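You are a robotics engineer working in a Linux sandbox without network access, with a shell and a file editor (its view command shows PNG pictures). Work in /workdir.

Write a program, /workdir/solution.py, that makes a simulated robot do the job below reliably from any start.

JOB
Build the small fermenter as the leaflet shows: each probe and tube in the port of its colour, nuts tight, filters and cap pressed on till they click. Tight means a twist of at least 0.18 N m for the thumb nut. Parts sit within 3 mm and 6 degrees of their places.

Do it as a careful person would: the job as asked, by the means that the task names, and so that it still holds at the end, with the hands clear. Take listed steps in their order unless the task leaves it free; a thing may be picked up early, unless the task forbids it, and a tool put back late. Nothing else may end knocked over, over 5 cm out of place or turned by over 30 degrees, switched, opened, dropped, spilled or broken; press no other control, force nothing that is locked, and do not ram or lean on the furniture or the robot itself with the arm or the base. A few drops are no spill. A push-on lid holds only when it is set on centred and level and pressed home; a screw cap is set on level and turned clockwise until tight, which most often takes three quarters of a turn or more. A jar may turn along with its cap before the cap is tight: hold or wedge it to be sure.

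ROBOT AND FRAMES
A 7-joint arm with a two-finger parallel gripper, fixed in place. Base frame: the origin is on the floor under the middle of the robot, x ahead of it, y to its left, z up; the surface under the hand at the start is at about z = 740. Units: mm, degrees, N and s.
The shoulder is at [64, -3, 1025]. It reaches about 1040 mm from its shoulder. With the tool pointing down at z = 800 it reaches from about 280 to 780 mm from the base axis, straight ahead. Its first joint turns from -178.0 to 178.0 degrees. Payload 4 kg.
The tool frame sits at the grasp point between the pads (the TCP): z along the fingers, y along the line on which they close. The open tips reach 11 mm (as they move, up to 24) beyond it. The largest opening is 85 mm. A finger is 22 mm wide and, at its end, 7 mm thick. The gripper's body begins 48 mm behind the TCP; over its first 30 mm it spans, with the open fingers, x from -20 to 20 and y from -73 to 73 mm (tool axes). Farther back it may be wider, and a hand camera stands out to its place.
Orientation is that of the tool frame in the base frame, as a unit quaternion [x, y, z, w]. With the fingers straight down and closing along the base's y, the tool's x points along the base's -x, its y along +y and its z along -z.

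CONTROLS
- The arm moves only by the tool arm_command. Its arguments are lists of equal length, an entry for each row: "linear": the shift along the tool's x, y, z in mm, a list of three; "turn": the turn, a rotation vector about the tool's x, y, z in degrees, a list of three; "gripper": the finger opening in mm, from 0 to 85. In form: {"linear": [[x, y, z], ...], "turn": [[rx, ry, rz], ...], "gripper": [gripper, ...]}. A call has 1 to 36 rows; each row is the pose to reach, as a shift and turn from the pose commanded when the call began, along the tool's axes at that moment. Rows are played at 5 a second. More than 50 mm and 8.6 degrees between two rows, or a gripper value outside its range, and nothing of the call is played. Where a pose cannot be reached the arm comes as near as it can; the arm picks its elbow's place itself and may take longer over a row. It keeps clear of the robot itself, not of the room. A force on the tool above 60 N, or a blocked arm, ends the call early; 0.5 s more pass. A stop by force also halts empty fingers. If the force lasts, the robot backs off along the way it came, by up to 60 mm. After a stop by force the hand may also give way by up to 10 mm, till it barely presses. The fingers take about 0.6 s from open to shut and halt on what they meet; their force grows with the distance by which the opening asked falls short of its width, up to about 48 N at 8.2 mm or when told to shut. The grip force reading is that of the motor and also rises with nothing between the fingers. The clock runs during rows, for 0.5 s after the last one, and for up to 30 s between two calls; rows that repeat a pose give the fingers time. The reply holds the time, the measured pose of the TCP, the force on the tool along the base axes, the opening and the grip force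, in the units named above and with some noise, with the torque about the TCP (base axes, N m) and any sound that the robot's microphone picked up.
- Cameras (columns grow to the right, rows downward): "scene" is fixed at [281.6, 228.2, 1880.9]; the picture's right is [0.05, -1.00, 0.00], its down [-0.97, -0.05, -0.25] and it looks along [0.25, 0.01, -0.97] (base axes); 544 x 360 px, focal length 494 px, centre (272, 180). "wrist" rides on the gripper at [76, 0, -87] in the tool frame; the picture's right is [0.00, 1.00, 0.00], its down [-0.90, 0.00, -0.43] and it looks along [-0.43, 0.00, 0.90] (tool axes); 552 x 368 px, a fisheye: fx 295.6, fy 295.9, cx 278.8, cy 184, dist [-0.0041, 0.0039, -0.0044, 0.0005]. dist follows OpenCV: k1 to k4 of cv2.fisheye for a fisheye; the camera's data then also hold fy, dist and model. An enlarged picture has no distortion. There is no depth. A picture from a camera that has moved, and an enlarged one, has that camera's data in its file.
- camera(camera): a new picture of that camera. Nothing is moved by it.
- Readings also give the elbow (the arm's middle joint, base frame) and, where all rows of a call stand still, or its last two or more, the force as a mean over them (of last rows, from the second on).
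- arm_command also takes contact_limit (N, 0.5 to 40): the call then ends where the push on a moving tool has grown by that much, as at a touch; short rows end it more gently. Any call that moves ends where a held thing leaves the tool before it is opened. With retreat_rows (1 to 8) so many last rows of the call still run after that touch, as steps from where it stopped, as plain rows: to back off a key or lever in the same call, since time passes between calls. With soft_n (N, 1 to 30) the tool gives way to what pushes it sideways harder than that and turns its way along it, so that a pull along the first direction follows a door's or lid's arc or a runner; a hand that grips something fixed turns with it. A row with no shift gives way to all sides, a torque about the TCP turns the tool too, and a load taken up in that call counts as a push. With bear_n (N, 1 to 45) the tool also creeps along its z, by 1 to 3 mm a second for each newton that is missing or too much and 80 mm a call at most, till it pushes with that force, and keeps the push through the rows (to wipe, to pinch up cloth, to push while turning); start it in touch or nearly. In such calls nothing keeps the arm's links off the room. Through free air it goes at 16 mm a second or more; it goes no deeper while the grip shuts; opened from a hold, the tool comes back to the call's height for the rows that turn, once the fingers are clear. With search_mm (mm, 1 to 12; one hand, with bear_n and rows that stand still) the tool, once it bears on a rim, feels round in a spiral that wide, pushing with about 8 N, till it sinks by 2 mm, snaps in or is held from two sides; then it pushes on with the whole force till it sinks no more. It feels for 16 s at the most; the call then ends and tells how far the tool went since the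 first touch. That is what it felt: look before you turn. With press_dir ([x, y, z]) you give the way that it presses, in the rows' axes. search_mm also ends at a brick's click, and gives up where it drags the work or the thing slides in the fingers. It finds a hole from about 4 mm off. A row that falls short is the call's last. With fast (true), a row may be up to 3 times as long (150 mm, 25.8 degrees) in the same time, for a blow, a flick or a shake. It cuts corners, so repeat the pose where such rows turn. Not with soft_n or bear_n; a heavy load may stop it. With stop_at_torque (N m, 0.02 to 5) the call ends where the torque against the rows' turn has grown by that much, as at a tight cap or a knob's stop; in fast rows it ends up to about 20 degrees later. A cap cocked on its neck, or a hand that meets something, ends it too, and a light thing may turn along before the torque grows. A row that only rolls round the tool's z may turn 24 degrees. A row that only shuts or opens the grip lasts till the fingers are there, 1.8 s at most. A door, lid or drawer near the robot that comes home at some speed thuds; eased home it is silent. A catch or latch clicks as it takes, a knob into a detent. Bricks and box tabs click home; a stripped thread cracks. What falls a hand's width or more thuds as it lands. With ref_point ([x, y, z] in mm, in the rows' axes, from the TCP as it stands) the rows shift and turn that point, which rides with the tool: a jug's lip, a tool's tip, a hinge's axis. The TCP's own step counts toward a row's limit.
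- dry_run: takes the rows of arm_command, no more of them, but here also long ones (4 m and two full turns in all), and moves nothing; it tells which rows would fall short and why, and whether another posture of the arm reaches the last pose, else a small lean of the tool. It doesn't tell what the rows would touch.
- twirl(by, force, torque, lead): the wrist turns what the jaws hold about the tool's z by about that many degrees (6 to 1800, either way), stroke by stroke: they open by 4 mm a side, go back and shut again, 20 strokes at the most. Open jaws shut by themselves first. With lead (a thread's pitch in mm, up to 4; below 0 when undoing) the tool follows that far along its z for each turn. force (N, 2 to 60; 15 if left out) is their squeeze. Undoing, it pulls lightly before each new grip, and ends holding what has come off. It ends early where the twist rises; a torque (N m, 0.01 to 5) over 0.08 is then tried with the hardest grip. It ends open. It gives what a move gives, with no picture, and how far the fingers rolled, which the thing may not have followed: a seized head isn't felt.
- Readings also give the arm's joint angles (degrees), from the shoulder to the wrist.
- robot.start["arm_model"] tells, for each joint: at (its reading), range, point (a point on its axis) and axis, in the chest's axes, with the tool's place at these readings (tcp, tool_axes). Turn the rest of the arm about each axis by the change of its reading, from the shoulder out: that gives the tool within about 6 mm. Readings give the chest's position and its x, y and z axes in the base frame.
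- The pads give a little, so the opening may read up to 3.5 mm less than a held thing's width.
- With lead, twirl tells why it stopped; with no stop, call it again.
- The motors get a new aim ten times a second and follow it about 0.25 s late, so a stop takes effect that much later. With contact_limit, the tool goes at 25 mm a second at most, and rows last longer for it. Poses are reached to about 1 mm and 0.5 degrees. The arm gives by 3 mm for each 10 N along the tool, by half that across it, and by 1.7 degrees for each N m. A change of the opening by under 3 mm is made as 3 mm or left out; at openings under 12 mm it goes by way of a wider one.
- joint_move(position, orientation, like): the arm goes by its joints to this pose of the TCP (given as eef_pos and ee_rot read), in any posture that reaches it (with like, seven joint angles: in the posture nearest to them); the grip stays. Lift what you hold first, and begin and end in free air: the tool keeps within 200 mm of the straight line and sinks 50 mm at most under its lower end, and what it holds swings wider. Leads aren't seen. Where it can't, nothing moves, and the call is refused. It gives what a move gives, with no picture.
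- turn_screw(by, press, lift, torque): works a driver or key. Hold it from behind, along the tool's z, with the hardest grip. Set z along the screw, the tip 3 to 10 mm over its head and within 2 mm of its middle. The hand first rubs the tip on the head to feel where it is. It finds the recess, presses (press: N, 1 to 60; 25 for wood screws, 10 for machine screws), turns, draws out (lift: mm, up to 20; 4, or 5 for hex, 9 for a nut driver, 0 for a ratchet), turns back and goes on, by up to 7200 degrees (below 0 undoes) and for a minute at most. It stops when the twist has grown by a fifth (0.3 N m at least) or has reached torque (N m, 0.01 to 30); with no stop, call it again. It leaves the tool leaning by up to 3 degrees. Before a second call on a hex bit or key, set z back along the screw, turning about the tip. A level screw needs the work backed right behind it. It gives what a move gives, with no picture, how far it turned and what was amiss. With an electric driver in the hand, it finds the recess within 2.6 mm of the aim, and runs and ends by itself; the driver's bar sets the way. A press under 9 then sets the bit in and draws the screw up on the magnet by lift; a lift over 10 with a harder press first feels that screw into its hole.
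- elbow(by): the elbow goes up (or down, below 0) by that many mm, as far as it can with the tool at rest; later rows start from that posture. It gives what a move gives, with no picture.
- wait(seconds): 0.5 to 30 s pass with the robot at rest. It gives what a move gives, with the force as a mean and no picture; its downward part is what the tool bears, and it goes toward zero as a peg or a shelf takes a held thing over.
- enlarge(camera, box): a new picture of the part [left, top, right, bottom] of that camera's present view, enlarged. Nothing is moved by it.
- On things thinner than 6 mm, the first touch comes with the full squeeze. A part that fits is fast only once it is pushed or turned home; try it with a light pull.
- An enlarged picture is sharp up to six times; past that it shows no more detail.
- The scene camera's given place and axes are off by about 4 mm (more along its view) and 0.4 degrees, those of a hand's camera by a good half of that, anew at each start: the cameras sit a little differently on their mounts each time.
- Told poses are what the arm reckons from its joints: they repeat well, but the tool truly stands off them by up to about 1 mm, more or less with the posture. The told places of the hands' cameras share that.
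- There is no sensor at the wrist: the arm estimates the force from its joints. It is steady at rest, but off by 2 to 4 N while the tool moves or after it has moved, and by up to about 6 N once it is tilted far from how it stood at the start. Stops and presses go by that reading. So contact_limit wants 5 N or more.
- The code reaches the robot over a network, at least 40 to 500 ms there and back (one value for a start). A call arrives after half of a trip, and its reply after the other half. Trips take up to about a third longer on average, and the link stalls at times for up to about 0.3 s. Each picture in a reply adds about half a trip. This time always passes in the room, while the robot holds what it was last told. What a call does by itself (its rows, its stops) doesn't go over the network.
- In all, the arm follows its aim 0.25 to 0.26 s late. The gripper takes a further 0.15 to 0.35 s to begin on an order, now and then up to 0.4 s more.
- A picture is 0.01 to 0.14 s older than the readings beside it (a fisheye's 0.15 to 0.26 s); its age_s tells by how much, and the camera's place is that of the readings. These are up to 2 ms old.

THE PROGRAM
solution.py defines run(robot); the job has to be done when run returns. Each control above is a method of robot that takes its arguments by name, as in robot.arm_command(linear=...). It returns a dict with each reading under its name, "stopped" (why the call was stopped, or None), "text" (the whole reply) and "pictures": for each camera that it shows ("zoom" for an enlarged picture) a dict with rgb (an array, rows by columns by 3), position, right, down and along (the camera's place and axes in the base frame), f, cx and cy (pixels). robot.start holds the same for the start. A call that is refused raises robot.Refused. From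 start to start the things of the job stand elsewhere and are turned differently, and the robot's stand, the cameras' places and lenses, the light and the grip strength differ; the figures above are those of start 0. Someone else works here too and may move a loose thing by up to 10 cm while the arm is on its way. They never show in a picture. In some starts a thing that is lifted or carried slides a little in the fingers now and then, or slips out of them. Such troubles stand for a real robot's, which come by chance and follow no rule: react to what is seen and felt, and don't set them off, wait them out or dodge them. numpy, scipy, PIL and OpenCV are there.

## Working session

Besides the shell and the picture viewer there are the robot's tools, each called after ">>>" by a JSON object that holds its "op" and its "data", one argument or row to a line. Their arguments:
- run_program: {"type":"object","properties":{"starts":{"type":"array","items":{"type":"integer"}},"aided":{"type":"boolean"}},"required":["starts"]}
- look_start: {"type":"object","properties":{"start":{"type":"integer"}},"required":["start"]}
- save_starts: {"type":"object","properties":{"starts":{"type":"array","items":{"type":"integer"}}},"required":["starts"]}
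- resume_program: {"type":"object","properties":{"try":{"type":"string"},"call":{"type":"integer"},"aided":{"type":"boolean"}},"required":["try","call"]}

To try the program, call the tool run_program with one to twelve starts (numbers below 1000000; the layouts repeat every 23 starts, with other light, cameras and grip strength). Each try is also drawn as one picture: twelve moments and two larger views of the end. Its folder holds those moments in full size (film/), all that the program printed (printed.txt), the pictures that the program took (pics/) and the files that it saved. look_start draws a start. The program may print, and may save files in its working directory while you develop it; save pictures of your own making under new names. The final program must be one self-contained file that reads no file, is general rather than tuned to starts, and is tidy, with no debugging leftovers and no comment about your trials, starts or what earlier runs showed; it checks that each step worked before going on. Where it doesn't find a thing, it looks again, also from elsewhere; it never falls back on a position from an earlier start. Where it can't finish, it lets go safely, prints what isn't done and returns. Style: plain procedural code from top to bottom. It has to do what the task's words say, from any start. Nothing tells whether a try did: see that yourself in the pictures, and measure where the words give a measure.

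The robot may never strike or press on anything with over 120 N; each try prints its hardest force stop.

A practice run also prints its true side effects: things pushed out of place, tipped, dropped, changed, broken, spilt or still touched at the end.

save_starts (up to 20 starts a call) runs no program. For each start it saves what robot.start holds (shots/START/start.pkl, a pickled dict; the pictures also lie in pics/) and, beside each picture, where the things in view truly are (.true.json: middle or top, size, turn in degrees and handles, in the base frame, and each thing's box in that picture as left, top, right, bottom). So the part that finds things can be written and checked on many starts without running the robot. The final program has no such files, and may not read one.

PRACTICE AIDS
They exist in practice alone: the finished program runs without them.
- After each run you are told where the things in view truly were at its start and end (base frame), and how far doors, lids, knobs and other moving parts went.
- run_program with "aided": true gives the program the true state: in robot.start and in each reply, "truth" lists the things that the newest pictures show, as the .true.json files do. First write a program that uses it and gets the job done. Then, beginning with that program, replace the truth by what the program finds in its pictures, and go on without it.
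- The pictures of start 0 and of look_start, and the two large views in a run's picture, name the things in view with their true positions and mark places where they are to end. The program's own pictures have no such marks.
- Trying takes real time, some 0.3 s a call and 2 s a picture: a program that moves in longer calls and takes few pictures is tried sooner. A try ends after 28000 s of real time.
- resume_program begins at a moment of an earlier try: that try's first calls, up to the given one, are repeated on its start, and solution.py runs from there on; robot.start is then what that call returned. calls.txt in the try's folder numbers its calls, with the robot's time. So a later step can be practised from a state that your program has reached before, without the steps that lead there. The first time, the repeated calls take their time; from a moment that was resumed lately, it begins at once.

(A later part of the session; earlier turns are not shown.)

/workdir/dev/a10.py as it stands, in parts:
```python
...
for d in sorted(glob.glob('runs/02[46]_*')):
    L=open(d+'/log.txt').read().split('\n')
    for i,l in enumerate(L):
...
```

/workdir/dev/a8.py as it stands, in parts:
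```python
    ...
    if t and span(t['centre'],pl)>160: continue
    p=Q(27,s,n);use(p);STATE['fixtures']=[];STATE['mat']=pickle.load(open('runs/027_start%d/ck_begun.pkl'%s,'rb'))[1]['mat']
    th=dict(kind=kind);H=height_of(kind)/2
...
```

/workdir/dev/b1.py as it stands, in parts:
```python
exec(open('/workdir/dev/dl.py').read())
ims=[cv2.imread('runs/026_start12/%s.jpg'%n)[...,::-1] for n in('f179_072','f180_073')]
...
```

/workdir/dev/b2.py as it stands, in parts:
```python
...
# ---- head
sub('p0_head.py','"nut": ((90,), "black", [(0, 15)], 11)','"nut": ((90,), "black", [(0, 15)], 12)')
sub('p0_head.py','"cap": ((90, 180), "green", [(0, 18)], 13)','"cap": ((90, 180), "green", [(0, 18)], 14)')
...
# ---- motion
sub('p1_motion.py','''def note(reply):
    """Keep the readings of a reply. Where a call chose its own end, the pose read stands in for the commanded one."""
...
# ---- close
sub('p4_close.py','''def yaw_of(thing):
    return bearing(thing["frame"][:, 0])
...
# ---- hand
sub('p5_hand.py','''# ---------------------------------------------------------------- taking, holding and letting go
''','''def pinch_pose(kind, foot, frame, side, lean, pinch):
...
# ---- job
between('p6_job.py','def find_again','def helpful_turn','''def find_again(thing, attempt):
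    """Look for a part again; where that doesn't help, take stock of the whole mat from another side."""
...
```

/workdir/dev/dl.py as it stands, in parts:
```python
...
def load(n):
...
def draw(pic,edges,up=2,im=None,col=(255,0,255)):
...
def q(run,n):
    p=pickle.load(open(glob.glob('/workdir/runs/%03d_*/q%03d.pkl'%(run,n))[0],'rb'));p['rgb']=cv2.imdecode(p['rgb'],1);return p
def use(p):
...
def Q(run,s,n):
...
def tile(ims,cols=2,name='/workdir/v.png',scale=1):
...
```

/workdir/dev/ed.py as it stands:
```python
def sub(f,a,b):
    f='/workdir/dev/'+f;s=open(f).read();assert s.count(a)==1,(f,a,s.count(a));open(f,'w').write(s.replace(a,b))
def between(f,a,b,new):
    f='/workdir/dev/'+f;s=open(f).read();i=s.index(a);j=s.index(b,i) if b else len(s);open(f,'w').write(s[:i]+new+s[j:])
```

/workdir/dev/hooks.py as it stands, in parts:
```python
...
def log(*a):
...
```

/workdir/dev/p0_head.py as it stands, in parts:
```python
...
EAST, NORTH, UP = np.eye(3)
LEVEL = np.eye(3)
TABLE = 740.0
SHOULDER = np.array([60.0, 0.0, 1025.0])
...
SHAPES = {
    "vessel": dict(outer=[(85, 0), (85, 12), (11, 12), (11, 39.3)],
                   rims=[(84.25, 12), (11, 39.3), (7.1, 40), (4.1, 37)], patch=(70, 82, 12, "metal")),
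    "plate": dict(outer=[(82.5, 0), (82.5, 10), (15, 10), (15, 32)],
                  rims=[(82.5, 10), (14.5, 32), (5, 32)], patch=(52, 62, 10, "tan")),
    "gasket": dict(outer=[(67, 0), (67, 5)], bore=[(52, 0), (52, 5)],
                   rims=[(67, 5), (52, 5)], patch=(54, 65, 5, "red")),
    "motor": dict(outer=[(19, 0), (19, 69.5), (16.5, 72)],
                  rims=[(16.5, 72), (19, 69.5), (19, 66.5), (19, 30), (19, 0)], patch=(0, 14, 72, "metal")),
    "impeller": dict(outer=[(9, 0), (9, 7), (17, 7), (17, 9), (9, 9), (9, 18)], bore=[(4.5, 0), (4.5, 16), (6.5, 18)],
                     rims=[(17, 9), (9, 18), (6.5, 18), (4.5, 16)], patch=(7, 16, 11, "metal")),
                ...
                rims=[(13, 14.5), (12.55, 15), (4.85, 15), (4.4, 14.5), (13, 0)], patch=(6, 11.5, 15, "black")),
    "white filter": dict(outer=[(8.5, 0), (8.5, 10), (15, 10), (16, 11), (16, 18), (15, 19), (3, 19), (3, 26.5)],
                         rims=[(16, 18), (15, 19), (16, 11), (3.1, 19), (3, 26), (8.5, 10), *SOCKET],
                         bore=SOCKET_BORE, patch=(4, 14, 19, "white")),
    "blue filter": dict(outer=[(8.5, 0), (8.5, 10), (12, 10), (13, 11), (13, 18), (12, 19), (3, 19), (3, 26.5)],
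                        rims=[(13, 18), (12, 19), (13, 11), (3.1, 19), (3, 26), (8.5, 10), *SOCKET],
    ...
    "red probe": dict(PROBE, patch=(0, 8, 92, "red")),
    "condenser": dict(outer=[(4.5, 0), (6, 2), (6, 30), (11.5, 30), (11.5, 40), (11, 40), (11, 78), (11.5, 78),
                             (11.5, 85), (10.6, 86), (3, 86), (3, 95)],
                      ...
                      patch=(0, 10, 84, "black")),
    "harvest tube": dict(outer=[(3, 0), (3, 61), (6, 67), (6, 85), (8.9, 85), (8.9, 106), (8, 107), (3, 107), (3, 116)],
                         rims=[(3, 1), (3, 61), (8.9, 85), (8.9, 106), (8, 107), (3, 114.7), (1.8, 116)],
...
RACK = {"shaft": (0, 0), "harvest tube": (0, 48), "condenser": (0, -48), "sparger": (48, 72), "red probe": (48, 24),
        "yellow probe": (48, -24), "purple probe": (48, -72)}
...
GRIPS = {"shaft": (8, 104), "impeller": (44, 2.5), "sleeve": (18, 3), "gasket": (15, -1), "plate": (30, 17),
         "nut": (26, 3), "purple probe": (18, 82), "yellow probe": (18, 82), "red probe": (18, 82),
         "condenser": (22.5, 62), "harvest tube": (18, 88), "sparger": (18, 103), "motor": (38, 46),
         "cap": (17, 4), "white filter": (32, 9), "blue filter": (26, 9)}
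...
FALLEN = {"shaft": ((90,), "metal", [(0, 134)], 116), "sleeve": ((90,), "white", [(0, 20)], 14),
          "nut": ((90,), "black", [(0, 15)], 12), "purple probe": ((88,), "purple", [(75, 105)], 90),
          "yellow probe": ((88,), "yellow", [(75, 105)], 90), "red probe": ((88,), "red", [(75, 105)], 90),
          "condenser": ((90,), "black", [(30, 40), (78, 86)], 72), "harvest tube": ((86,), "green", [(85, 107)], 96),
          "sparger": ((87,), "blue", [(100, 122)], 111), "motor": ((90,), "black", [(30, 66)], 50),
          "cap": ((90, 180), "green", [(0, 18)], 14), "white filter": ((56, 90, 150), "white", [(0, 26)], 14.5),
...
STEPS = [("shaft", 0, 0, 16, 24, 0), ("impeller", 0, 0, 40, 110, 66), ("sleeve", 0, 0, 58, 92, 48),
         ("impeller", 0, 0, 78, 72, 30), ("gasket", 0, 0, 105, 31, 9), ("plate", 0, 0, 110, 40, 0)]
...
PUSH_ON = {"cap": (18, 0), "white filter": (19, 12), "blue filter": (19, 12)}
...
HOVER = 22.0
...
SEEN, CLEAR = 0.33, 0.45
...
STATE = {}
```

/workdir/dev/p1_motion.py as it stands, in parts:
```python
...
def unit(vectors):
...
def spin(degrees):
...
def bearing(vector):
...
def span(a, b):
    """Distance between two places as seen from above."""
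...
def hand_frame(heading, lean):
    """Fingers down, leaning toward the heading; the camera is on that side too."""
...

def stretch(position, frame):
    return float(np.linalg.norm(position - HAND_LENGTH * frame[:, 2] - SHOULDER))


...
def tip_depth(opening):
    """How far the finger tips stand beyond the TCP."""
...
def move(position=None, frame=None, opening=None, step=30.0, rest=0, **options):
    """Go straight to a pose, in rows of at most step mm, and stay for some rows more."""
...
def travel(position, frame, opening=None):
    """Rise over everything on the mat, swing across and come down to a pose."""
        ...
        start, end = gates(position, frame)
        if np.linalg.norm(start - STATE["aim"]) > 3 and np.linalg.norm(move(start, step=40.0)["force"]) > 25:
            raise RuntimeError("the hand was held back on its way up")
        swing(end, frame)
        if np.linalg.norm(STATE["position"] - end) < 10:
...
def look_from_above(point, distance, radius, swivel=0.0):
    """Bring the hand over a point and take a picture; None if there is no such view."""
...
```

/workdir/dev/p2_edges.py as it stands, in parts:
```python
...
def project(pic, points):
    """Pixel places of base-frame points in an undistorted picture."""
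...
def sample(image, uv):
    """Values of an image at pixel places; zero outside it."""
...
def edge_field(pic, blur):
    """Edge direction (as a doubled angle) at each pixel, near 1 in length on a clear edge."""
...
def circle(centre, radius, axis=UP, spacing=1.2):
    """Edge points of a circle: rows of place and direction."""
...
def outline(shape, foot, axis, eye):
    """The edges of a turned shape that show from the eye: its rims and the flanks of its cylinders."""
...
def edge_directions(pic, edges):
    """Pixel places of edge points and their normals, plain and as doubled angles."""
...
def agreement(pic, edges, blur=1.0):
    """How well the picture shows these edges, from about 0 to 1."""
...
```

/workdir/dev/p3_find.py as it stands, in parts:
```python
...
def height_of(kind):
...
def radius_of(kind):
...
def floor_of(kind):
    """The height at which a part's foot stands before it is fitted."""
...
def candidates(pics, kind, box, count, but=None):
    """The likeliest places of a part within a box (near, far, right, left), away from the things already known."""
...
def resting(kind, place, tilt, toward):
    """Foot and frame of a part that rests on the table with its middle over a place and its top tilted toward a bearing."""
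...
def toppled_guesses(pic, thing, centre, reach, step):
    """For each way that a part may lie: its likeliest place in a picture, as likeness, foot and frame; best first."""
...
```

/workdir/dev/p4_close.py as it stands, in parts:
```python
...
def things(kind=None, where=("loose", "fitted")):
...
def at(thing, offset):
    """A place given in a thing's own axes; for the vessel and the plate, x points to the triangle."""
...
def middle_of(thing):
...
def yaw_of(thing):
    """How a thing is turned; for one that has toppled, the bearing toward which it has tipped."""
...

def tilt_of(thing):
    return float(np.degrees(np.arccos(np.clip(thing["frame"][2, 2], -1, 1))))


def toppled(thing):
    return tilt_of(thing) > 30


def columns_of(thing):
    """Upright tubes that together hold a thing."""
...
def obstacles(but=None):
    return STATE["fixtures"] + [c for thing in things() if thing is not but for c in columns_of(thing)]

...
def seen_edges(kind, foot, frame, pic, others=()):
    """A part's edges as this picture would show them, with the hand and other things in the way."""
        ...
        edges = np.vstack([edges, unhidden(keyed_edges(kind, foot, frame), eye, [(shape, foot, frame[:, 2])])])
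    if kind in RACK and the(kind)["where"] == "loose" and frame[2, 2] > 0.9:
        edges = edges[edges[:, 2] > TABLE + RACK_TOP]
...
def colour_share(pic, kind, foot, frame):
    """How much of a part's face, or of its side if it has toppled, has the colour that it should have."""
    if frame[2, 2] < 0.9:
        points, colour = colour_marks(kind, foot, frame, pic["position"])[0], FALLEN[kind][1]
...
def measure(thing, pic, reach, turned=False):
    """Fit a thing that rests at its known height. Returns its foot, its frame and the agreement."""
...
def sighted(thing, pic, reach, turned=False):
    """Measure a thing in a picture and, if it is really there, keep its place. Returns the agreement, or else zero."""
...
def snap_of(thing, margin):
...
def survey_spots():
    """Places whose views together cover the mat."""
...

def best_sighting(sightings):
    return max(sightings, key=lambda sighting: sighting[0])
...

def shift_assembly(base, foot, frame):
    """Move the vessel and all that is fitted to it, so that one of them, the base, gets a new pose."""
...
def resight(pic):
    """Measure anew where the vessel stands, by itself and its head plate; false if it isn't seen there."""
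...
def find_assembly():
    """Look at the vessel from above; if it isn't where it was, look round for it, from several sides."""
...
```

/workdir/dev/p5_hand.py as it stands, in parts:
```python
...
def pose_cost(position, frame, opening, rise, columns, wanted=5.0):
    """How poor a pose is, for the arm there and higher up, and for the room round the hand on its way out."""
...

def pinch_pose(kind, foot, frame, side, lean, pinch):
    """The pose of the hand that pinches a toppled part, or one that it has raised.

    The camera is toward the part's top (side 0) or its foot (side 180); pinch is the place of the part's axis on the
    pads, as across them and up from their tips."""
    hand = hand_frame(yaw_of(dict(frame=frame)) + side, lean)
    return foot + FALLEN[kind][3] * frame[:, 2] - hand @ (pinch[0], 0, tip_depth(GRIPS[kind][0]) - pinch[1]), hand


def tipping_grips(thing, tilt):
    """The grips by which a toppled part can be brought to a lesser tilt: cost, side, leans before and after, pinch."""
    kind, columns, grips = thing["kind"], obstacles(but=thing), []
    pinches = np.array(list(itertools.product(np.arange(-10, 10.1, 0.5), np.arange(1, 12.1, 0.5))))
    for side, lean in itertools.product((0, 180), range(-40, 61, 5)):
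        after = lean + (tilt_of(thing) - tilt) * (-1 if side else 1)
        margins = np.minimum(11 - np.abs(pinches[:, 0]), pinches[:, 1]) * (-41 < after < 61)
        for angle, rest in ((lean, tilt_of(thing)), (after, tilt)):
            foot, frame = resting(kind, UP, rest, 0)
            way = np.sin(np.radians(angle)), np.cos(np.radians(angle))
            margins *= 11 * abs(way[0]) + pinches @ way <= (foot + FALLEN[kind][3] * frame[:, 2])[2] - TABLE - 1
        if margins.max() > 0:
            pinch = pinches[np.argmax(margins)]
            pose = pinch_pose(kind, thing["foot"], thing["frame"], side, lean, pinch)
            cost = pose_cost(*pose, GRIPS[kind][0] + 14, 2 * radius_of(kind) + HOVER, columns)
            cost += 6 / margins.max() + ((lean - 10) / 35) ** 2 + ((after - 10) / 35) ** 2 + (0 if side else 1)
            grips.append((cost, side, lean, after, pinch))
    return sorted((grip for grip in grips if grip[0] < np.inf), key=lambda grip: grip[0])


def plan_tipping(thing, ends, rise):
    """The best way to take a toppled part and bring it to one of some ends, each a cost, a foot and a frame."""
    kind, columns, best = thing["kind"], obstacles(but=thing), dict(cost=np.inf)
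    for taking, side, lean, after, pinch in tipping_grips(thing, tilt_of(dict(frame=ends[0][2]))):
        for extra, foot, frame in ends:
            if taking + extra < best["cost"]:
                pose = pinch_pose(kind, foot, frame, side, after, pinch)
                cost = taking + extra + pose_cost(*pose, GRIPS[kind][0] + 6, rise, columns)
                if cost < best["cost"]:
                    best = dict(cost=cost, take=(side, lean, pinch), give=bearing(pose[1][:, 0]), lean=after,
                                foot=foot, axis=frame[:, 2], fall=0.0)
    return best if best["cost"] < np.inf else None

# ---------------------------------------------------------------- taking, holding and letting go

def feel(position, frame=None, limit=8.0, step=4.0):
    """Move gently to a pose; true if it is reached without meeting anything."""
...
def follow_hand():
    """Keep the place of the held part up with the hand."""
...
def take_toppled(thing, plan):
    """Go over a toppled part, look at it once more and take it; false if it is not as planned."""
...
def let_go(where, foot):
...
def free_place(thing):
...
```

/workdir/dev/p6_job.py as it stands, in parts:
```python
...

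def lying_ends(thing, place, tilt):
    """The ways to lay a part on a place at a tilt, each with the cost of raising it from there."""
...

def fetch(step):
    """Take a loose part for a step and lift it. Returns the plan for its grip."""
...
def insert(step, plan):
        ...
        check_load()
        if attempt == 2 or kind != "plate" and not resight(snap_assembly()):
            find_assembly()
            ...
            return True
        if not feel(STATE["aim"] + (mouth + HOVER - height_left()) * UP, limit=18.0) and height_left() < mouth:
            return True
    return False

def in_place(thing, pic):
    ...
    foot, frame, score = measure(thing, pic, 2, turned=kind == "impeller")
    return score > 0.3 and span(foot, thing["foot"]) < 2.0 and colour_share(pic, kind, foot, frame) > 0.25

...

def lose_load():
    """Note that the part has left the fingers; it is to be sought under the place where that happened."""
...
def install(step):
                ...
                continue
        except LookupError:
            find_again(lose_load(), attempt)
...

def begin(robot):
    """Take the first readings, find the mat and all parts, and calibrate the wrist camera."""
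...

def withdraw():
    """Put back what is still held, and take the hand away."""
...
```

```bash
cd /workdir; cat > dev/b3.py <<'E'
import sys;sys.path.insert(0,'dev')
from ed import *
sub('p1_motion.py','''        if np.linalg.norm(start - STATE["aim"]) > 3 and np.linalg.norm(move(start, step=40.0)["force"]) > 25:
            raise RuntimeError("the hand was held back on its way up")
''','''        below = STATE["aim"]
        if np.linalg.norm(start - below) > 3 and move(start, step=40.0)["force"][2] < -15:
            move(below, step=10.0)
            raise RuntimeError("the hand was held back on its way up")
''')
sub('p4_close.py','''def tilt_of(thing):
    return float(np.degrees(np.arccos(np.clip(thing["frame"][2, 2], -1, 1))))


def toppled(thing):
    return tilt_of(thing) > 30
''','''def tilt_of(frame):
    return float(np.degrees(np.arccos(np.clip(frame[2, 2], -1, 1))))


def toppled(thing):
    return tilt_of(thing["frame"]) > 30
''')
sub('p4_close.py','''and frame[2, 2] > 0.9:''','''and tilt_of(frame) < 30:''')
sub('p4_close.py','''    if frame[2, 2] < 0.9:''','''    if tilt_of(frame) > 30:''')
between('p4_close.py','def best_sighting','def shift_assembly','''def sighting(thing, pic, foot, frame, reach):
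    """Try a pose of a part on a picture. Returns the agreement, a little more if it stands, and the pose found."""
    thing.update(foot=foot, frame=frame)
    score = sighted(thing, pic, reach, turned=True)
    return score * (1.0 if toppled(thing) else 1.1), thing["foot"], thing["frame"]


def adopt(thing, sightings):
    """Give a part the pose of the best of some sightings, and return that one."""
    best = max(sightings, key=lambda one: one[0])
    thing.update(foot=best[1], frame=best[2])
    return best


def rest_sightings(thing, pic):
    """Sightings of a part in all the ways that it may rest about its place, from a close picture."""
    kind, middle = thing["kind"], middle_of(thing)
    guesses = toppled_guesses(pic, thing, middle, 12, max(0.35, height_of(kind) / 140))
    poses = [(np.r_[middle[:2], floor_of(kind)], LEVEL, 10)] * (kind not in RACK)
    for tilt in FALLEN[kind][0]:
        poses += [(foot, frame, 0) for _, foot, frame in guesses if abs(tilt_of(frame) - tilt) < 1][:4]
    return [sighting(thing, pic, *pose) for pose in poses]


def examine(thing, spot):
    """Look round a spot for a part, standing or lying, and closely at the likeliest places; returns the sightings."""
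    kind, (x, y, _), sightings = thing["kind"], spot, []
    pic = look_from_above(spot, 400, 205)
    if pic is None:
        return sightings
    places = [(1.0, np.array([x, y, floor_of(kind)]))]
    if "patch" in SHAPES[kind]:
        places = candidates([pic], kind, (x - 150, x + 150, y - 150, y + 150), 2, but=thing)
    for likeness, foot in places:
        thing.update(foot=foot, frame=LEVEL)
        sightings += [sighting(thing, snap_of(thing, 20), foot, LEVEL, 12)] if likeness > 0.1 else []
    for likeness, foot, frame in toppled_guesses(pic, thing, spot, 200, 1.6)[:1] if kind in FALLEN else ():
        thing.update(foot=foot, frame=frame)
        sightings += rest_sightings(thing, snap_of(thing, 20)) if likeness > 0.12 else []
    return sightings


def seek(thing):
    """Look for a part round the place where it was last seen, then all over the mat. Returns the agreement, or zero."""
    kind, (x, y, _) = thing["kind"], middle_of(thing)
    best = (0.0, np.array([x, y, floor_of(kind)]), spin(yaw_of(thing)))
    for spot in [(x, y, TABLE + 10)] + sorted(survey_spots(), key=lambda spot: span(spot, (x, y))):
        best = adopt(thing, [best] + examine(thing, spot))
        if best[0] > CLEAR:
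            break
    if best[0] and (toppled(thing) or kind in PUSH_ON):
        pic = look_from_above(middle_of(thing), 200, max(radius_of(kind), height_of(kind) / 2) + 20)
        best = adopt(thing, [(SEEN, *best[1:])] + rest_sightings(thing, pic)) if pic else best
    return best[0]


''')
between('p5_hand.py','def pinch_pose','# ---------------------------------------------------------------- taking, holding','''def pinch_pose(kind, foot, frame, side, lean, pinch):
    """The pose of the hand that pinches a toppled part, or one that it has raised.

    The camera is toward the part's top (side 0) or its foot (side 180); pinch is the place of the part's axis on the
    pads, as across them and up from their tips."""
    hand = hand_frame(bearing(frame[:, 1]) - 90 + side, lean)
    return foot + FALLEN[kind][3] * frame[:, 2] - hand @ (pinch[0], 0, tip_depth(GRIPS[kind][0]) - pinch[1]), hand


def tipping_grips(kind, foot, frame, tilt, columns):
    """The grips by which a toppled part can be brought to a lesser tilt: cost, side, leans before and after, pinch."""
    pinches, grips = np.array(list(itertools.product(np.arange(-10, 10.1, 0.5), np.arange(1, 12.1, 0.5)))), []
    for side, lean in itertools.product((0, 180), range(-40, 61, 5)):
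        after = lean + (tilt_of(frame) - tilt) * (-1 if side else 1)
        margins = np.minimum(11 - np.abs(pinches[:, 0]), pinches[:, 1]) * (-41 < after < 61)
        for angle, (origin, axes) in ((lean, (foot, frame)), (after, resting(kind, foot, tilt, 0))):
            sine, cosine = np.sin(np.radians(angle)), np.cos(np.radians(angle))
            tips = origin[2] + FALLEN[kind][3] * axes[2, 2] - 11 * abs(sine) - pinches @ (sine, cosine)
            margins *= tips >= TABLE + 1
        if margins.max() > 0:
            pinch = pinches[np.argmax(margins)]
            pose = pinch_pose(kind, foot, frame, side, lean, pinch)
            cost = pose_cost(*pose, GRIPS[kind][0] + 14, 2 * radius_of(kind) + HOVER, columns)
            cost += 6 / margins.max() + ((lean - 10) / 35) ** 2 + ((after - 10) / 35) ** 2 + (0 if side else 1)
            grips.append((cost, side, lean, after, pinch))
    return sorted((grip for grip in grips if grip[0] < np.inf), key=lambda grip: grip[0])


def lying_ends(thing, place, tilt):
    """The ways to lay a part on a place at a tilt, each as the cost of raising it further, a foot and a frame."""
    ends = []
    for toward in range(0, 360, 20):
        pose = resting(thing["kind"], place, tilt, toward)
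        grips = tipping_grips(thing["kind"], *pose, 90 if tilt > 100 else 0, obstacles(but=thing))
        ends.append((grips[0][0] if grips else np.inf, *pose))
    return ends


def plan_tipping(thing, ends, rise):
    """The best way to take a toppled part and bring it to one of some ends; None if there is none."""
    kind, columns, best = thing["kind"], obstacles(but=thing), dict(cost=np.inf)
    grips = tipping_grips(kind, thing["foot"], thing["frame"], tilt_of(ends[0][2]), columns)
    for (taking, side, lean, after, pinch), (extra, foot, frame) in itertools.product(grips, ends):
        if taking + extra < best["cost"]:
            pose = pinch_pose(kind, foot, frame, side, after, pinch)
            cost = taking + extra + pose_cost(*pose, GRIPS[kind][0] + 6, rise, columns)
            if cost < best["cost"]:
                best = dict(cost=cost, take=(side, lean, pinch), give=bearing(pose[1][:, 0]), lean=after,
                            foot=foot, axis=frame[:, 2])
    return best if best["cost"] < np.inf else None


''')
between('p6_job.py','def lying_ends','def fetch','''def plan_raising(thing, step):
    """The way to stand a toppled part up, or else to lay it so that this is easier; None if there is none.

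    A part from the rack can't stand on the mat and goes straight to its seat: only such a plan has a fall."""
    kind, place, mouth = thing["kind"], free_place(thing), step[4]
    if kind in RACK:
        ends = [(fall / 5, seat_of(step) + fall * UP, spin(turn))
                for fall in range(0, min(15, mouth - 20) + 1, 5) for turn in range(0, 360, 10)]
        plan = plan_tipping(thing, ends, mouth + HOVER)
        plan = plan and dict(plan, fall=plan["foot"][2] - seat_of(step)[2])
    else:
        plan = plan_tipping(thing, [(0.0, place, spin(turn)) for turn in range(0, 360, 10)], HOVER)
    for tilt in FALLEN[kind][0]:
        if tilt < tilt_of(thing["frame"]) + 5 and (not plan or plan["cost"] > 28):
            plan = plan_tipping(thing, lying_ends(thing, place, tilt), HOVER) or plan
    return plan


def raise_part(thing, step):
    """Take a toppled part. If it can go straight to its seat, return the plan; else put it down, as upright as can be."""
    plan = plan_raising(thing, step)
    if plan and take_toppled(thing, plan):
        if "fall" in plan:
            return plan
        set_down(plan["foot"], plan["give"], plan["lean"], plan["axis"])
    return None


''')
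sub('p6_job.py','''if attempt == 2 or kind != "plate" and not resight(snap_assembly()):''','''if kind != "plate" and (attempt == 2 or not resight(snap_assembly())):''')
sub('p6_job.py','''        if not feel(STATE["aim"] + (mouth + HOVER - height_left()) * UP, limit=18.0) and height_left() < mouth:
            return True
''','''        move(STATE["aim"] + 3 * UP, rest=1)
        if not feel(STATE["aim"] + (mouth + HOVER - height_left()) * UP, limit=10.0) and height_left() < mouth - 3:
            return True
''')
sub('p6_job.py','''    return score > 0.3 and span(foot, thing["foot"]) < 2.0 and''','''    return score > 0.3 and span(foot, thing["foot"]) < 2.8 and''')
between('p6_job.py','def lose_load','def begin','''def lose_load(step, attempt):
    """See where a part went that has left the fingers. Returns it if it has slid onto its seat, or else None."""
    follow_hand()
    thing, STATE["held"] = STATE["held"], None
    below, level = np.r_[middle_of(thing)[:2], floor_of(thing["kind"])], spin(yaw_of(thing))
    if thing["kind"] == step[0] and span(below, seat_of(step)) < 10:
        thing.update(where="fitted", foot=seat_of(step), frame=level)
        if confirm(thing):
            return thing
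    thing.update(where="loose", foot=below, frame=level)
    find_again(thing, attempt)
    return None


def bring(step):
    """Take a part and put it on its seat. Returns the part, or None if it didn't go in or was seen elsewhere."""
    if step[0] == "plate":
        clear_round_vessel()
    plan = fetch(step)
    thing, STATE["heard"] = STATE["held"], ""
    if not insert(step, plan):
        set_down(*thing["home"])
        find_assembly()
        return None
    let_go("fitted", seat_of(step))
    if not confirm(thing):
        seated, thing["where"] = dict(thing), "loose"
        if seek(thing) > CLEAR:
            return None
        thing.update(seated)
        print("The %s went in by feel but was not made out on its seat." % step[0])
    return thing


def install(step):
    """Do one step of the leaflet, anew if the part is lost on the way or won't go in."""
    for attempt in range(6):
        try:
            thing = bring(step)
        except Slipped:
            thing = lose_load(step, attempt)
        if thing:
            if step[0] == "nut":
                tighten(thing)
            if step[0] in PUSH_ON:
                press_home(thing)
            return
    raise RuntimeError("the %s could not be fitted" % step[0])


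''')
sub('p6_job.py','except Slipped:','except LookupError:')
between('p6_job.py','def withdraw','def run','''def put_back():
    """Put the held part back where it was taken, or else lower it where it is and let go."""
    try:
        set_down(*STATE["held"]["home"])
    except RuntimeError:
        feel(np.r_[STATE["aim"][:2], TABLE], step=15.0)
        let_go("loose", STATE["held"]["foot"])


def withdraw():
    """Put down what is still held, and take the hand away."""
    try:
        if STATE["held"]:
            put_back()
        travel(*STATE["park"])
    except (LookupError, RuntimeError, STATE["robot"].Refused) as trouble:
        print("The hand could not be cleared away:", trouble)


''')
E
python dev/b3.py && python dev/build.py && echo ok
cat > dev/b4.py <<'E'
exec(open('/workdir/dev/dl.py').read())
import re,os
ims=[]
for d in sorted(glob.glob('runs/027_start*')):
    s=int(d.split('start')[1])
    if s in (1,3,7): continue
    for m in re.finditer(r'X close (.*) (\d+)',open(d+'/log.txt').read()):
        kind,n=m.group(1),int(m.group(2))
        if kind not in FALLEN or not os.path.exists(d+'/q%03d.pkl'%n): continue
        p=Q(27,s,n);use(p);STATE['fixtures']=[];STATE['mat']=pickle.load(open(d+'/ck_begun.pkl','rb'))[1]['mat']
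        c=p['position']+p['along']*0
        uv=lambda t:np.linalg.norm(project(p,np.array(t['centre'],float))-276)
        t=min(p['truth'],key=uv)
        th=[x for x in p['things'] if x['kind']==kind and x['where']=='lost']
        if not th: continue
        th=th[0];th['where']='loose'
        f,F=resting(kind,np.array(t['centre'],float)+[2,-2,0],FALLEN[kind][0][0],0);th.update(foot=f,frame=F)
        t0=time.time();S=rest_sightings(th,p);b=adopt(th,S)
        alt=[x for x in S if x[2][:,2]@b[2][:,2]<.9]
        print(s,n,kind,'|',t['name'],t.get('tilt'),t.get('yaw'),'| best %.2f tilt %.0f toward %.0f err %.1f'%(b[0],tilt_of(b[2]),yaw_of(th),span(middle_of(th),t['centre'])),'alt',['%.2f/%.0f'%(x[0],tilt_of(x[2])) for x in sorted(alt,key=lambda x:-x[0])[:2]],'%.1fs'%(time.time()-t0))
        if t.get('tilt') and kind in('cap','nut','sleeve','white filter','blue filter'):
            im=draw(p,outline(SHAPES[kind],b[1],b[2][:,2],p['position']),1);im=cv2.resize(im[90:-90,90:-90],(250,250),interpolation=cv2.INTER_AREA);cv2.putText(im,'%d %d'%(s,n),(3,14),0,.45,(255,255,0));ims.append(im)
tile(ims,6)
E
python dev/b4.py
```

```text
ok
0 161 motor | stirrer motor 90 123.0 | best 0.51 tilt 90 toward -147 err 1.0 alt ['0.00/0'] 1.3s
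0 230 sleeve | spacer sleeve 90 -115.0 | best 0.61 tilt 90 toward 155 err 1.1 alt ['0.61/90', '0.00/0'] 0.4s
0 289 shaft | stirrer shaft 90 124.0 | best 0.57 tilt 90 toward -146 err 2.0 alt ['0.56/90', '0.49/90'] 1.6s
0 310 condenser | exhaust condenser 0 0.0 | best 0.00 tilt 90 toward 173 err 10.1 alt [] 1.3s
0 331 red probe | acidity probe 88 -29.0 | best 0.65 tilt 88 toward -134 err 0.2 alt [] 1.4s
0 352 sparger | air sparger 87 106.0 | best 0.51 tilt 87 toward 16 err 0.6 alt [] 1.7s
10 172 motor | stirrer motor 90 107.0 | best 0.46 tilt 90 toward 17 err 0.6 alt ['0.00/0'] 1.4s
10 242 sleeve | spacer sleeve 0 -26.0 | best 0.00 tilt 0 toward 0 err 2.8 alt ['0.00/90', '0.00/90'] 0.3s
2 132 motor | stirrer motor 90 27.0 | best 0.50 tilt 90 toward -63 err 0.4 alt ['0.00/0'] 1.3s
2 206 nut | thumb nut 0 60.0 | best 0.62 tilt 0 toward 0 err 0.5 alt ['0.00/90', '0.00/90'] 0.5s
2 245 shaft | stirrer shaft 90 -96.0 | best 0.76 tilt 90 toward -6 err 2.4 alt ['0.61/90', '0.52/90'] 1.6s
2 266 condenser | exhaust condenser 90 115.0 | best 0.37 tilt 90 toward 25 err 0.7 alt [] 1.3s
2 307 sparger | air sparger 87 126.0 | best 0.55 tilt 87 toward 28 err 1.1 alt [] 1.6s
4 227 sleeve | spacer sleeve 0 21.0 | best 0.85 tilt 0 toward 0 err 0.7 alt ['0.00/90', '0.00/90'] 0.4s
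4 286 shaft | stirrer shaft 90 -65.0 | best 0.62 tilt 90 toward 25 err 2.2 alt ['0.53/90', '0.52/90'] 1.6s
4 307 condenser | exhaust condenser 90 -77.0 | best 0.37 tilt 90 toward 13 err 0.4 alt [] 1.3s
4 328 purple probe | temperature probe 88 117.0 | best 0.53 tilt 88 toward 30 err 0.8 alt [] 1.4s
4 349 harvest tube | harvest tube 86 -6.0 | best 0.49 tilt 86 toward -105 err 0.6 alt [] 1.4s
5 161 motor | stirrer motor 90 -50.0 | best 0.44 tilt 90 toward -139 err 0.4 alt ['0.00/0'] 1.3s
5 280 shaft | stirrer shaft 90 -18.0 | best 0.58 tilt 90 toward -108 err 1.4 alt ['0.58/90', '0.51/90'] 1.6s
5 301 condenser | exhaust condenser 90 170.0 | best 0.34 tilt 90 toward 79 err 1.0 alt [] 1.3s
5 322 yellow probe | oxygen probe 88 158.0 | best 0.62 tilt 88 toward 69 err 0.8 alt [] 1.4s
5 343 harvest tube | harvest tube 86 -94.0 | best 0.51 tilt 86 toward -0 err 0.4 alt [] 1.5s
```

```bash
cd /workdir; cat > dev/b5.py <<'E'
exec(open('/workdir/dev/dl.py').read())
ims=[]
for s,n,kind in ((2,266,'condenser'),(5,301,'condenser'),(5,161,'motor'),(10,242,'sleeve')):
    d='runs/027_start%d'%s
    p=Q(27,s,n);use(p);STATE['fixtures']=[];STATE['mat']=pickle.load(open(d+'/ck_begun.pkl','rb'))[1]['mat']
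    t=min(p['truth'],key=lambda t:np.linalg.norm(project(p,np.array(t['centre'],float))-276));print(t)
    th=[x for x in p['things'] if x['kind']==kind and x['where']=='lost'][0];th['where']='loose'
    f,F=resting(kind,np.array(t['centre'],float),FALLEN[kind][0][0],0);th.update(foot=f,frame=F)
    b=adopt(th,rest_sightings(th,p))
    f,F,sc=measure(th,p,5);print(sc,colour_share(p,kind,f,F))
    E=seen_edges(kind,f,F,p);uv,_,db=edge_directions(p,E);v=(sample(edge_field(p,1.0),uv)*db).sum(1)
    im=draw(p,E[v>.3],1,col=(0,255,0));im=draw(p,E[v<=.3],1,im=im);ims+=[p['rgb'],im]
tile(ims,4,scale=.8)
E
python dev/b5.py
```

```text
{'name': 'exhaust condenser', 'centre': [540.0, 228.0, 752.0], 'size': [23.0, 23.0, 95.0], 'yaw': 115.0, 'tilt': 90, 'foot_top_z': [737.0, 766.0]}
0.3744922316589038 1.0
{'name': 'exhaust condenser', 'centre': [491.0, 427.0, 752.0], 'size': [23.0, 23.0, 95.0], 'yaw': 170.0, 'tilt': 90, 'foot_top_z': [739.0, 764.0]}
0.343327463718125 0.8876472115516663
{'name': 'stirrer motor', 'centre': [556.0, -262.0, 759.0], 'size': [38.0, 38.0, 72.0], 'yaw': -50.0, 'tilt': 90, 'foot_top_z': [732.0, 786.0]}
0.440432698593715 1.0
{'name': 'spacer sleeve', 'centre': [428.0, 301.0, 960.0], 'size': [18.0, 17.0, 20.0], 'yaw': -26.0, 'tilt': 0, 'foot_top_z': [950.0, 970.0]}
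0.04078496405925263 1.2354536238490255e-07
```

View /workdir/v.png

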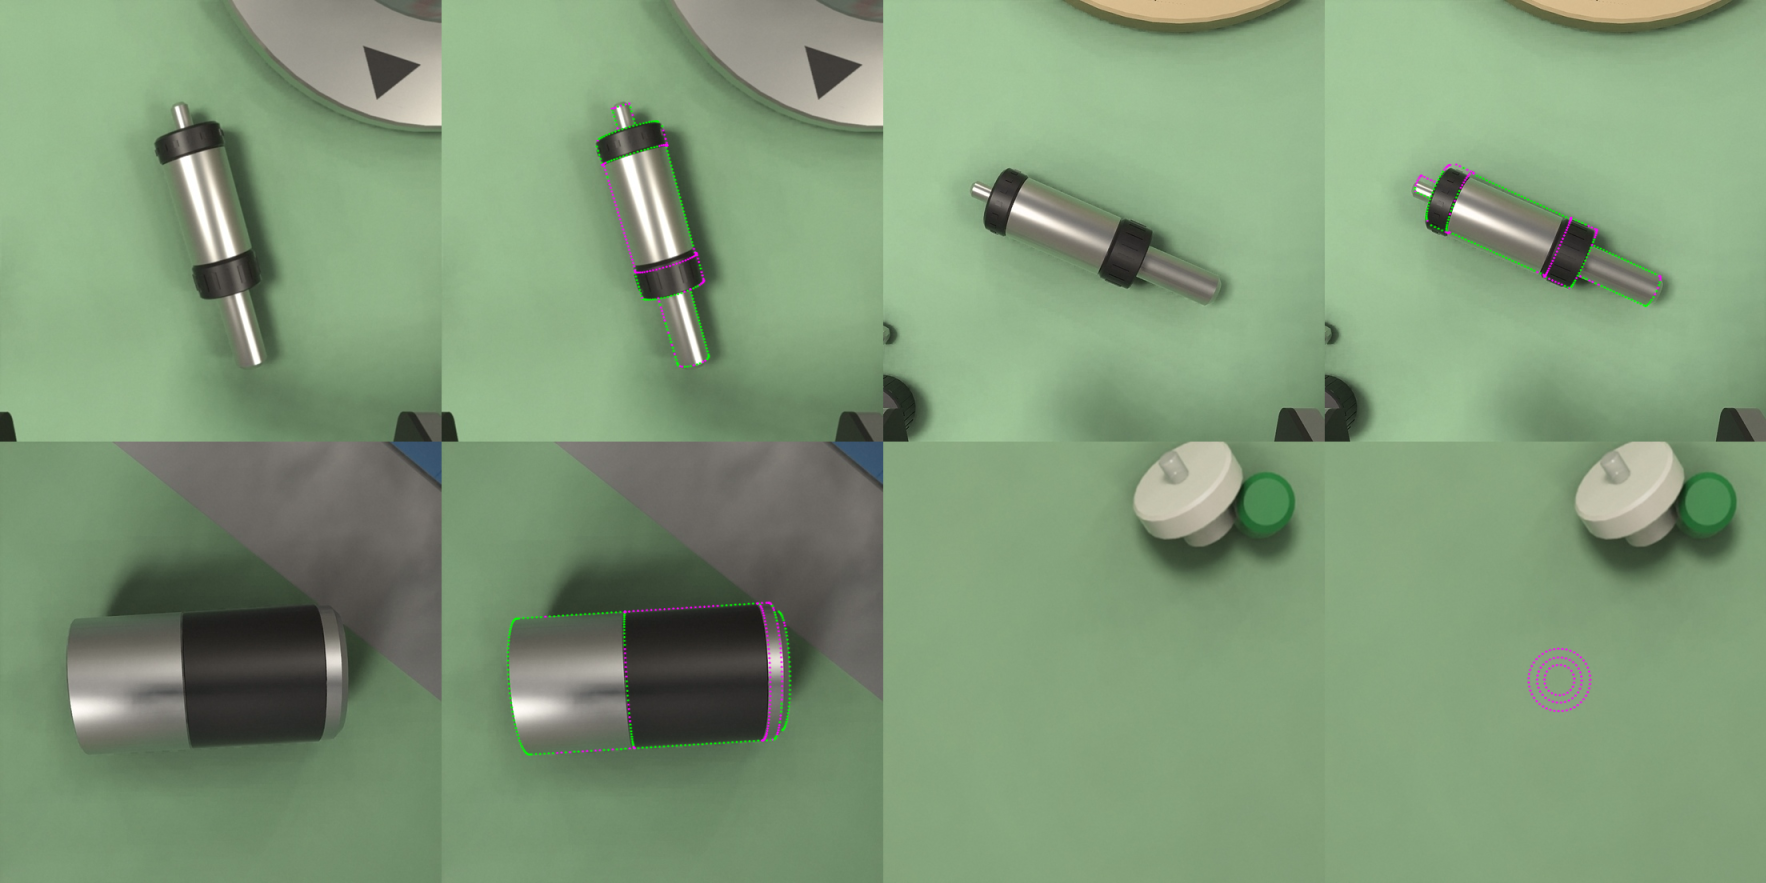

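```bash
cd /workdir; cat > dev/b6.py <<'E'
exec(open('/workdir/dev/dl.py').read())
def prep(s,n,kind):
    d='runs/027_start%d'%s
    p=Q(27,s,n);use(p);STATE['fixtures']=[];STATE['mat']=pickle.load(open(d+'/ck_begun.pkl','rb'))[1]['mat']
    t=min(p['truth'],key=lambda t:np.linalg.norm(project(p,np.array(t['centre'],float))-276))
    th=[x for x in p['things'] if x['kind']==kind and x['where']=='lost'][0];th['where']='loose'
    f,F=resting(kind,np.array(t['centre'],float),FALLEN[kind][0][0],0);th.update(foot=f,frame=F)
    adopt(th,rest_sightings(th,p));return p,th
for kind,L in (('condenser',[(2,266),(4,307),(5,301)]),('motor',[(0,161),(10,172),(2,132),(5,161)])):
    P=[prep(s,n,kind) for s,n in L];sh=SHAPES[kind];o=np.array(sh['outer'],float)
    print(kind)
    res=[]
    for z in np.arange(-2,o[-1,1]+2,.25):
        r=max(np.interp(np.clip([z-1,z+1],0,o[-1,1]),o[:,1],o[:,0]))
        v=[]
        for p,th in P:
            c=circle(at(th,(0,0,z)),r,th['frame'][:,2],.5);ctr=at(th,(0,0,z));n=unit(c[:,:3]-ctr)
            e=p['position']-ctr;e=unit(e-(e@th['frame'][:,2])*th['frame'][:,2]);c=c[n@e>.4]
            v.append(agreement(p,c))
        res.append((z,r,np.mean(v),v))
    for i in range(1,len(res)-1):
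        if res[i][2]>.25 and res[i][2]>=res[i-1][2] and res[i][2]>res[i+1][2]: print(res[i][0],res[i][1],np.round(res[i][3],2))
    for z0,z1 in ((4,28),(32,40),(44,64),(79,84)):
        if z1>o[-1,1]: continue
        out=[]
        for r in np.arange(-1.5,1.6,.25)+np.interp((z0+z1)/2,o[:,1],o[:,0]):
            out.append((np.mean([agreement(p,outline(dict(outer=[(r,z0),(r,z1)],rims=[(1,z0+2)]),th['foot'],th['frame'][:,2],p['position'])) for p,th in P]),r))
        print('flank',z0,z1,np.round(max(out),2))
E
python dev/b6.py
```

```text
condenser
0.5 5.625 [0.3  0.51 0.22]
1.75 6.0 [0.44 0.55 0.46]
30.25 11.5 [0.6 0.7 0.5]
41.0 11.0 [0.39 0.38 0.34]
42.5 11.0 [0.78 0.84 0.75]
77.75 11.5 [0.75 0.8  0.57]
78.75 11.5 [0.3  0.24 0.28]
85.25 11.5 [0.5  0.48 0.33]
86.0 11.5 [0.71 0.65 0.61]
87.0 3.0 [0.67 0.46 0.39]
94.25 3.0 [0.4  0.38 0.26]
95.0 3.0 [0.45 0.38 0.22]
flank 4 28 [0.59 6.  ]
flank 32 40 [ 0.55 10.75]
flank 44 64 [ 0.56 11.  ]
flank 79 84 [ 0. 13.]
motor
0.25 19.0 [0.54 0.69 0.69 0.75]
29.5 19.0 [0.79 0.79 0.82 0.83]
66.0 19.0 [0.8  0.83 0.87 0.86]
70.0 19.0 [0.59 0.69 0.63 0.6 ]
71.75 17.75 [0.55 0.68 0.69 0.59]
flank 4 28 [ 0.57 19.  ]
flank 32 40 [ 0.73 19.  ]
flank 44 64 [ 0.73 19.  ]
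```

```bash
cd /workdir; cat > dev/b7.py <<'E'
import sys;sys.path.insert(0,'dev')
from ed import *
between('p0_head.py','    "condenser": dict(outer','    "harvest tube": dict(outer','''    "condenser": dict(outer=[(4.5, 0), (6, 2), (6, 30), (11, 30), (11, 78), (11.5, 78), (11.5, 85), (10.6, 86),
                             (3, 86), (3, 95)],
                      rims=[(6, 2), (11, 30), (11, 42.3), (11.5, 78), (10.6, 86), (3, 94), (1.8, 95)],
                      patch=(0, 10, 84, "black")),
''')
between('p0_head.py','    "motor": dict(outer','    "impeller": dict(outer','''    "motor": dict(outer=[(19, 0), (19, 69.8), (16.5, 72)],
                  rims=[(16.5, 72), (19, 69.8), (19, 66), (19, 29.5), (19, 0.2)], patch=(0, 14, 72, "metal")),
''')
sub('p0_head.py','[(30, 40), (78, 86)]','[(30, 42), (78, 86)]')
E
python dev/b7.py; python dev/b4.py | grep -E "cond|motor"
cat > dev/b8.py <<'E'
# offline feasibility of raising
exec(open('/workdir/dev/dl.py').read())
import copy,os
rng=np.random.default_rng(0)
kinds=sys.argv[1].split(',') if sys.argv[1]!='all' else list(FALLEN)
for kind in kinds:
  out=[];t0=time.time()
  for d in sorted(glob.glob('runs/026_start*'))[:int(sys.argv[2])]:
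    i=[k for k,s in enumerate(STEPS) if s[0]==kind][0]
    f=d+('/ck_%02d.pkl'%(i-1) if i else '/ck_begun.pkl')
    if not os.path.exists(f): continue
    STATE.update(pickle.load(open(f,'rb'))[1]);th=things(kind,('loose',))[0];step=STEPS[i]
    while True:
        a=rng.uniform();pl=a*th['foot']+(1-a)*seat_of(step)+np.r_[rng.normal(0,50,2),0]
        ft,F=resting(kind,pl,rng.choice(FALLEN[kind][0]),rng.uniform(0,360))
        C=np.array(obstacles(but=th));g=dict(kind=kind,foot=ft,frame=F)
        if min(np.min(np.hypot(C[:,0]-c[0],C[:,1]-c[1])-C[:,3]-c[3]) for c in columns_of(g))>1 and pl[0]<STATE['mat'][1]: break
    th.update(foot=ft,frame=F);seq=['%d@%d'%(tilt_of(F),span(pl,SHOULDER))]
    for k in range(4):
        p=plan_raising(th,step)
        if not p: seq.append('NONE');break
        t=np.degrees(np.arccos(np.clip(p['axis'][2],-1,1)))
        seq.append('%d(c%.0f s%d l%d m%.0f)'%(t,p['cost'],p['take'][0],p['take'][1],min(11-abs(p['take'][2][0]),p['take'][2][1])))
        if t<1: break
        th.update(foot=p['foot'],frame=Rotation.from_euler('ZY',[p['give']-p['take'][0],t],degrees=True).as_matrix())
    out.append('>'.join(seq))
  print(kind,'%.0fs'%(time.time()-t0));print('   '+'\n   '.join(out))
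E
python dev/b8.py "shaft,sparger,condenser,red probe,motor,blue filter,cap" 7
```

```text
0 161 motor | stirrer motor 90 123.0 | best 0.68 tilt 90 toward -147 err 0.9 alt ['0.00/0'] 1.4s
0 310 condenser | exhaust condenser 0 0.0 | best 0.00 tilt 90 toward 173 err 10.1 alt [] 1.4s
10 172 motor | stirrer motor 90 107.0 | best 0.65 tilt 90 toward 17 err 0.7 alt ['0.00/0'] 1.5s
2 132 motor | stirrer motor 90 27.0 | best 0.67 tilt 90 toward -63 err 0.4 alt ['0.00/0'] 1.5s
2 266 condenser | exhaust condenser 90 115.0 | best 0.51 tilt 90 toward 25 err 0.8 alt [] 1.4s
4 307 condenser | exhaust condenser 90 -77.0 | best 0.50 tilt 90 toward 13 err 0.4 alt [] 1.5s
5 161 motor | stirrer motor 90 -50.0 | best 0.64 tilt 90 toward -140 err 0.4 alt ['0.00/0'] 1.4s
5 301 condenser | exhaust condenser 90 170.0 | best 0.48 tilt 90 toward 80 err 0.5 alt [] 1.5s
shaft 5s
   90@631>NONE
   90@462>NONE
   89@587>90(c21 s180 l0 m3)>0(c9 s180 l55 m2)
   90@660>NONE
   89@558>NONE
   90@599>90(c14 s180 l-20 m2)>0(c9 s180 l50 m2)
   90@616>90(c12 s180 l0 m3)>0(c10 s0 l-30 m2)
sparger 6s
   87@568>87(c7 s180 l0 m8)>0(c10 s180 l55 m6)
   87@690>NONE
   87@648>NONE
   87@697>NONE
   87@669>NONE
   87@738>NONE
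   87@678>NONE
condenser 5s
   90@555>NONE
   89@680>NONE
   89@588>NONE
   90@529>NONE
   90@591>90(c11 s180 l0 m10)>0(c8 s0 l-35 m8)
   90@645>NONE
   89@686>NONE
red probe 4s
   88@664>NONE
   88@581>0(c15 s0 l-30 m6)
   88@610>NONE
   88@535>NONE
   88@637>NONE
   88@684>NONE
   88@613>NONE
motor 2s
   89@474>0(c6 s180 l50 m11)
   89@671>90(c7 s0 l5 m11)>0(c7 s0 l-30 m11)
   89@645>0(c12 s0 l-30 m11)
   90@851>0(c8 s0 l-35 m11)
   90@488>0(c7 s0 l-30 m11)
   90@710>NONE
   90@544>0(c7 s0 l-30 m11)
blue filter 11s
   141@492>90(c25 s0 l5 m8)>0(c7 s180 l50 m7)
   90@484>NONE
   89@486>0(c8 s180 l50 m7)
   141@678>89(c12 s0 l0 m8)>0(c8 s0 l-30 m8)
   68@468>0(c5 s180 l30 m8)
   142@480>68(c11 s0 l-15 m7)>0(c5 s180 l30 m8)
   68@695>68(c5 s0 l5 m11)>0(c6 s0 l-15 m9)
cap 5s
   180@489>NONE
   90@390>90(c10 s180 l5 m6)>0(c7 s180 l60 m5)
   90@508>0(c7 s180 l55 m4)
   90@475>90(c11 s180 l-25 m6)>0(c7 s180 l60 m5)
   180@358>NONE
   89@445>90(c10 s180 l0 m8)>0(c7 s180 l55 m4)
   90@320>0(c9 s0 l-35 m3)
```

```bash
cd /workdir; for f in runs/0{1,2}*_start*/log.txt; do grep -H -B12 "left the tool" $f | grep -E "left the tool|==== step|\] take" | cut -c1-190 | sed -E 's/ w[0-9]+//; s/runs.//; s/.log.txt//; s/F \[.*op/op/'; done 2>/dev/null | grep -B1 "left the" | grep -v "^--" | head -40
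```

```text
024_start1-[459 t795] ==== step 8 nut
024_start1:[470 t811]     arm_command {} pos [545.6 543.3 793.9] opped in row 1: the held thing left the tool; the com
026_start14-[92 t210] take impeller -> True 17.9s
026_start14:[93 t210]     arm_command {} pos [287.1 141.6 800.6] opped in row 1: the held thing left the tool; the comman
026_start14-[622 t1340] ==== step 13 harvest tube
026_start14:[632 t1359]     arm_command {} pos [680.5  15.1 894.4] opped in row 6: the held thing left the tool; the com
026_start14:[827 t1732]     arm_command {} pos [592.6 247.6 939.8] opped in row 5: the held thing left the tool; the com
026_start3-[122 t240] ==== step 3 impeller
026_start3:[132 t254]     arm_command {} pos [484.3 482.6 790.4] opped in row 4: the held thing left the tool; the comma
026_start3-[641 t1224] take motor -> True 11.5s
026_start3:[643 t1225]     joint_move {} pos [ 561.1  299.5 1027.5] opped: the held thing left the tool; t
026_start4-[203 t445] take nut -> True 14.7s
026_start4:[205 t447]     joint_move {} pos [440.3 306.2 960.7] opped: the held thing left the tool; the co
026_start8-[713 t1495] take blue filter -> True 12.2s
026_start8:[715 t1497]     joint_move {} pos [ 652.8  179.6 1013.1] opped: the held thing left the tool; t
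027_start1:[234 t478]     joint_move {} pos [ 528.6  182.2 1074. ] ops so far: 9, the hardest at 142 N | s
027_start2:[111 t241]     arm_command {} pos [481.2 193.7 794.8] opped in row 4: the held thing left the tool; the com
```

```bash
cd /workdir; cat > dev/b9.py <<'E'
exec(open('/workdir/dev/dl.py').read())
import copy,os
rng=np.random.default_rng(0)
ims=[]
for kind in sys.argv[1].split(','):
  for d in sorted(glob.glob('runs/026_start*'))[:int(sys.argv[2])]:
    i=[k for k,s in enumerate(STEPS) if s[0]==kind][0]
    f=d+('/ck_%02d.pkl'%(i-1) if i else '/ck_begun.pkl')
    if not os.path.exists(f): continue
    STATE.update(pickle.load(open(f,'rb'))[1]);th=things(kind,('loose',))[0];step=STEPS[i];home=th['foot']
    while True:
        a=rng.uniform();pl=a*th['foot']+(1-a)*seat_of(step)+np.r_[rng.normal(0,50,2),0]
        ft,F=resting(kind,pl,rng.choice(FALLEN[kind][0]),rng.uniform(0,360))
        C=np.array(obstacles(but=th));g=dict(kind=kind,foot=ft,frame=F)
        if min(np.min(np.hypot(C[:,0]-c[0],C[:,1]-c[1])-C[:,3]-c[3]) for c in columns_of(g))>1 and pl[0]<STATE['mat'][1]: break
    th.update(foot=ft,frame=F)
    G=tipping_grips(kind,ft,F,tilt_of(F),obstacles(but=th))
    im=np.full((330,440,3),255,np.uint8);P=lambda x,y:(int((800-y)*.4),int((950-x)*.4))
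    n,fa,r,l=STATE['mat'];cv2.rectangle(im,P(n,r),P(fa,l),(200,230,200),-1)
    for x,y,a,b,t in obstacles(but=th): cv2.circle(im,P(x,y),max(1,int(b*.4)),(0,0,int(min(255,(t-740)*2))),1)
    for x,y,a,b,t in columns_of(th): cv2.circle(im,P(x,y),max(1,int(b*.4)),(255,0,0),1)
    cv2.circle(im,P(*at(th,(0,0,FALLEN[kind][3]))[:2]),3,(255,0,0),-1)
    cv2.putText(im,'%s %d'%(kind,len(G)),(3,14),0,.45,(0,0,0));ims.append(im)
tile(ims,4)
E
python dev/b9.py "sparger,red probe" 8
```

```text
(no output)
```

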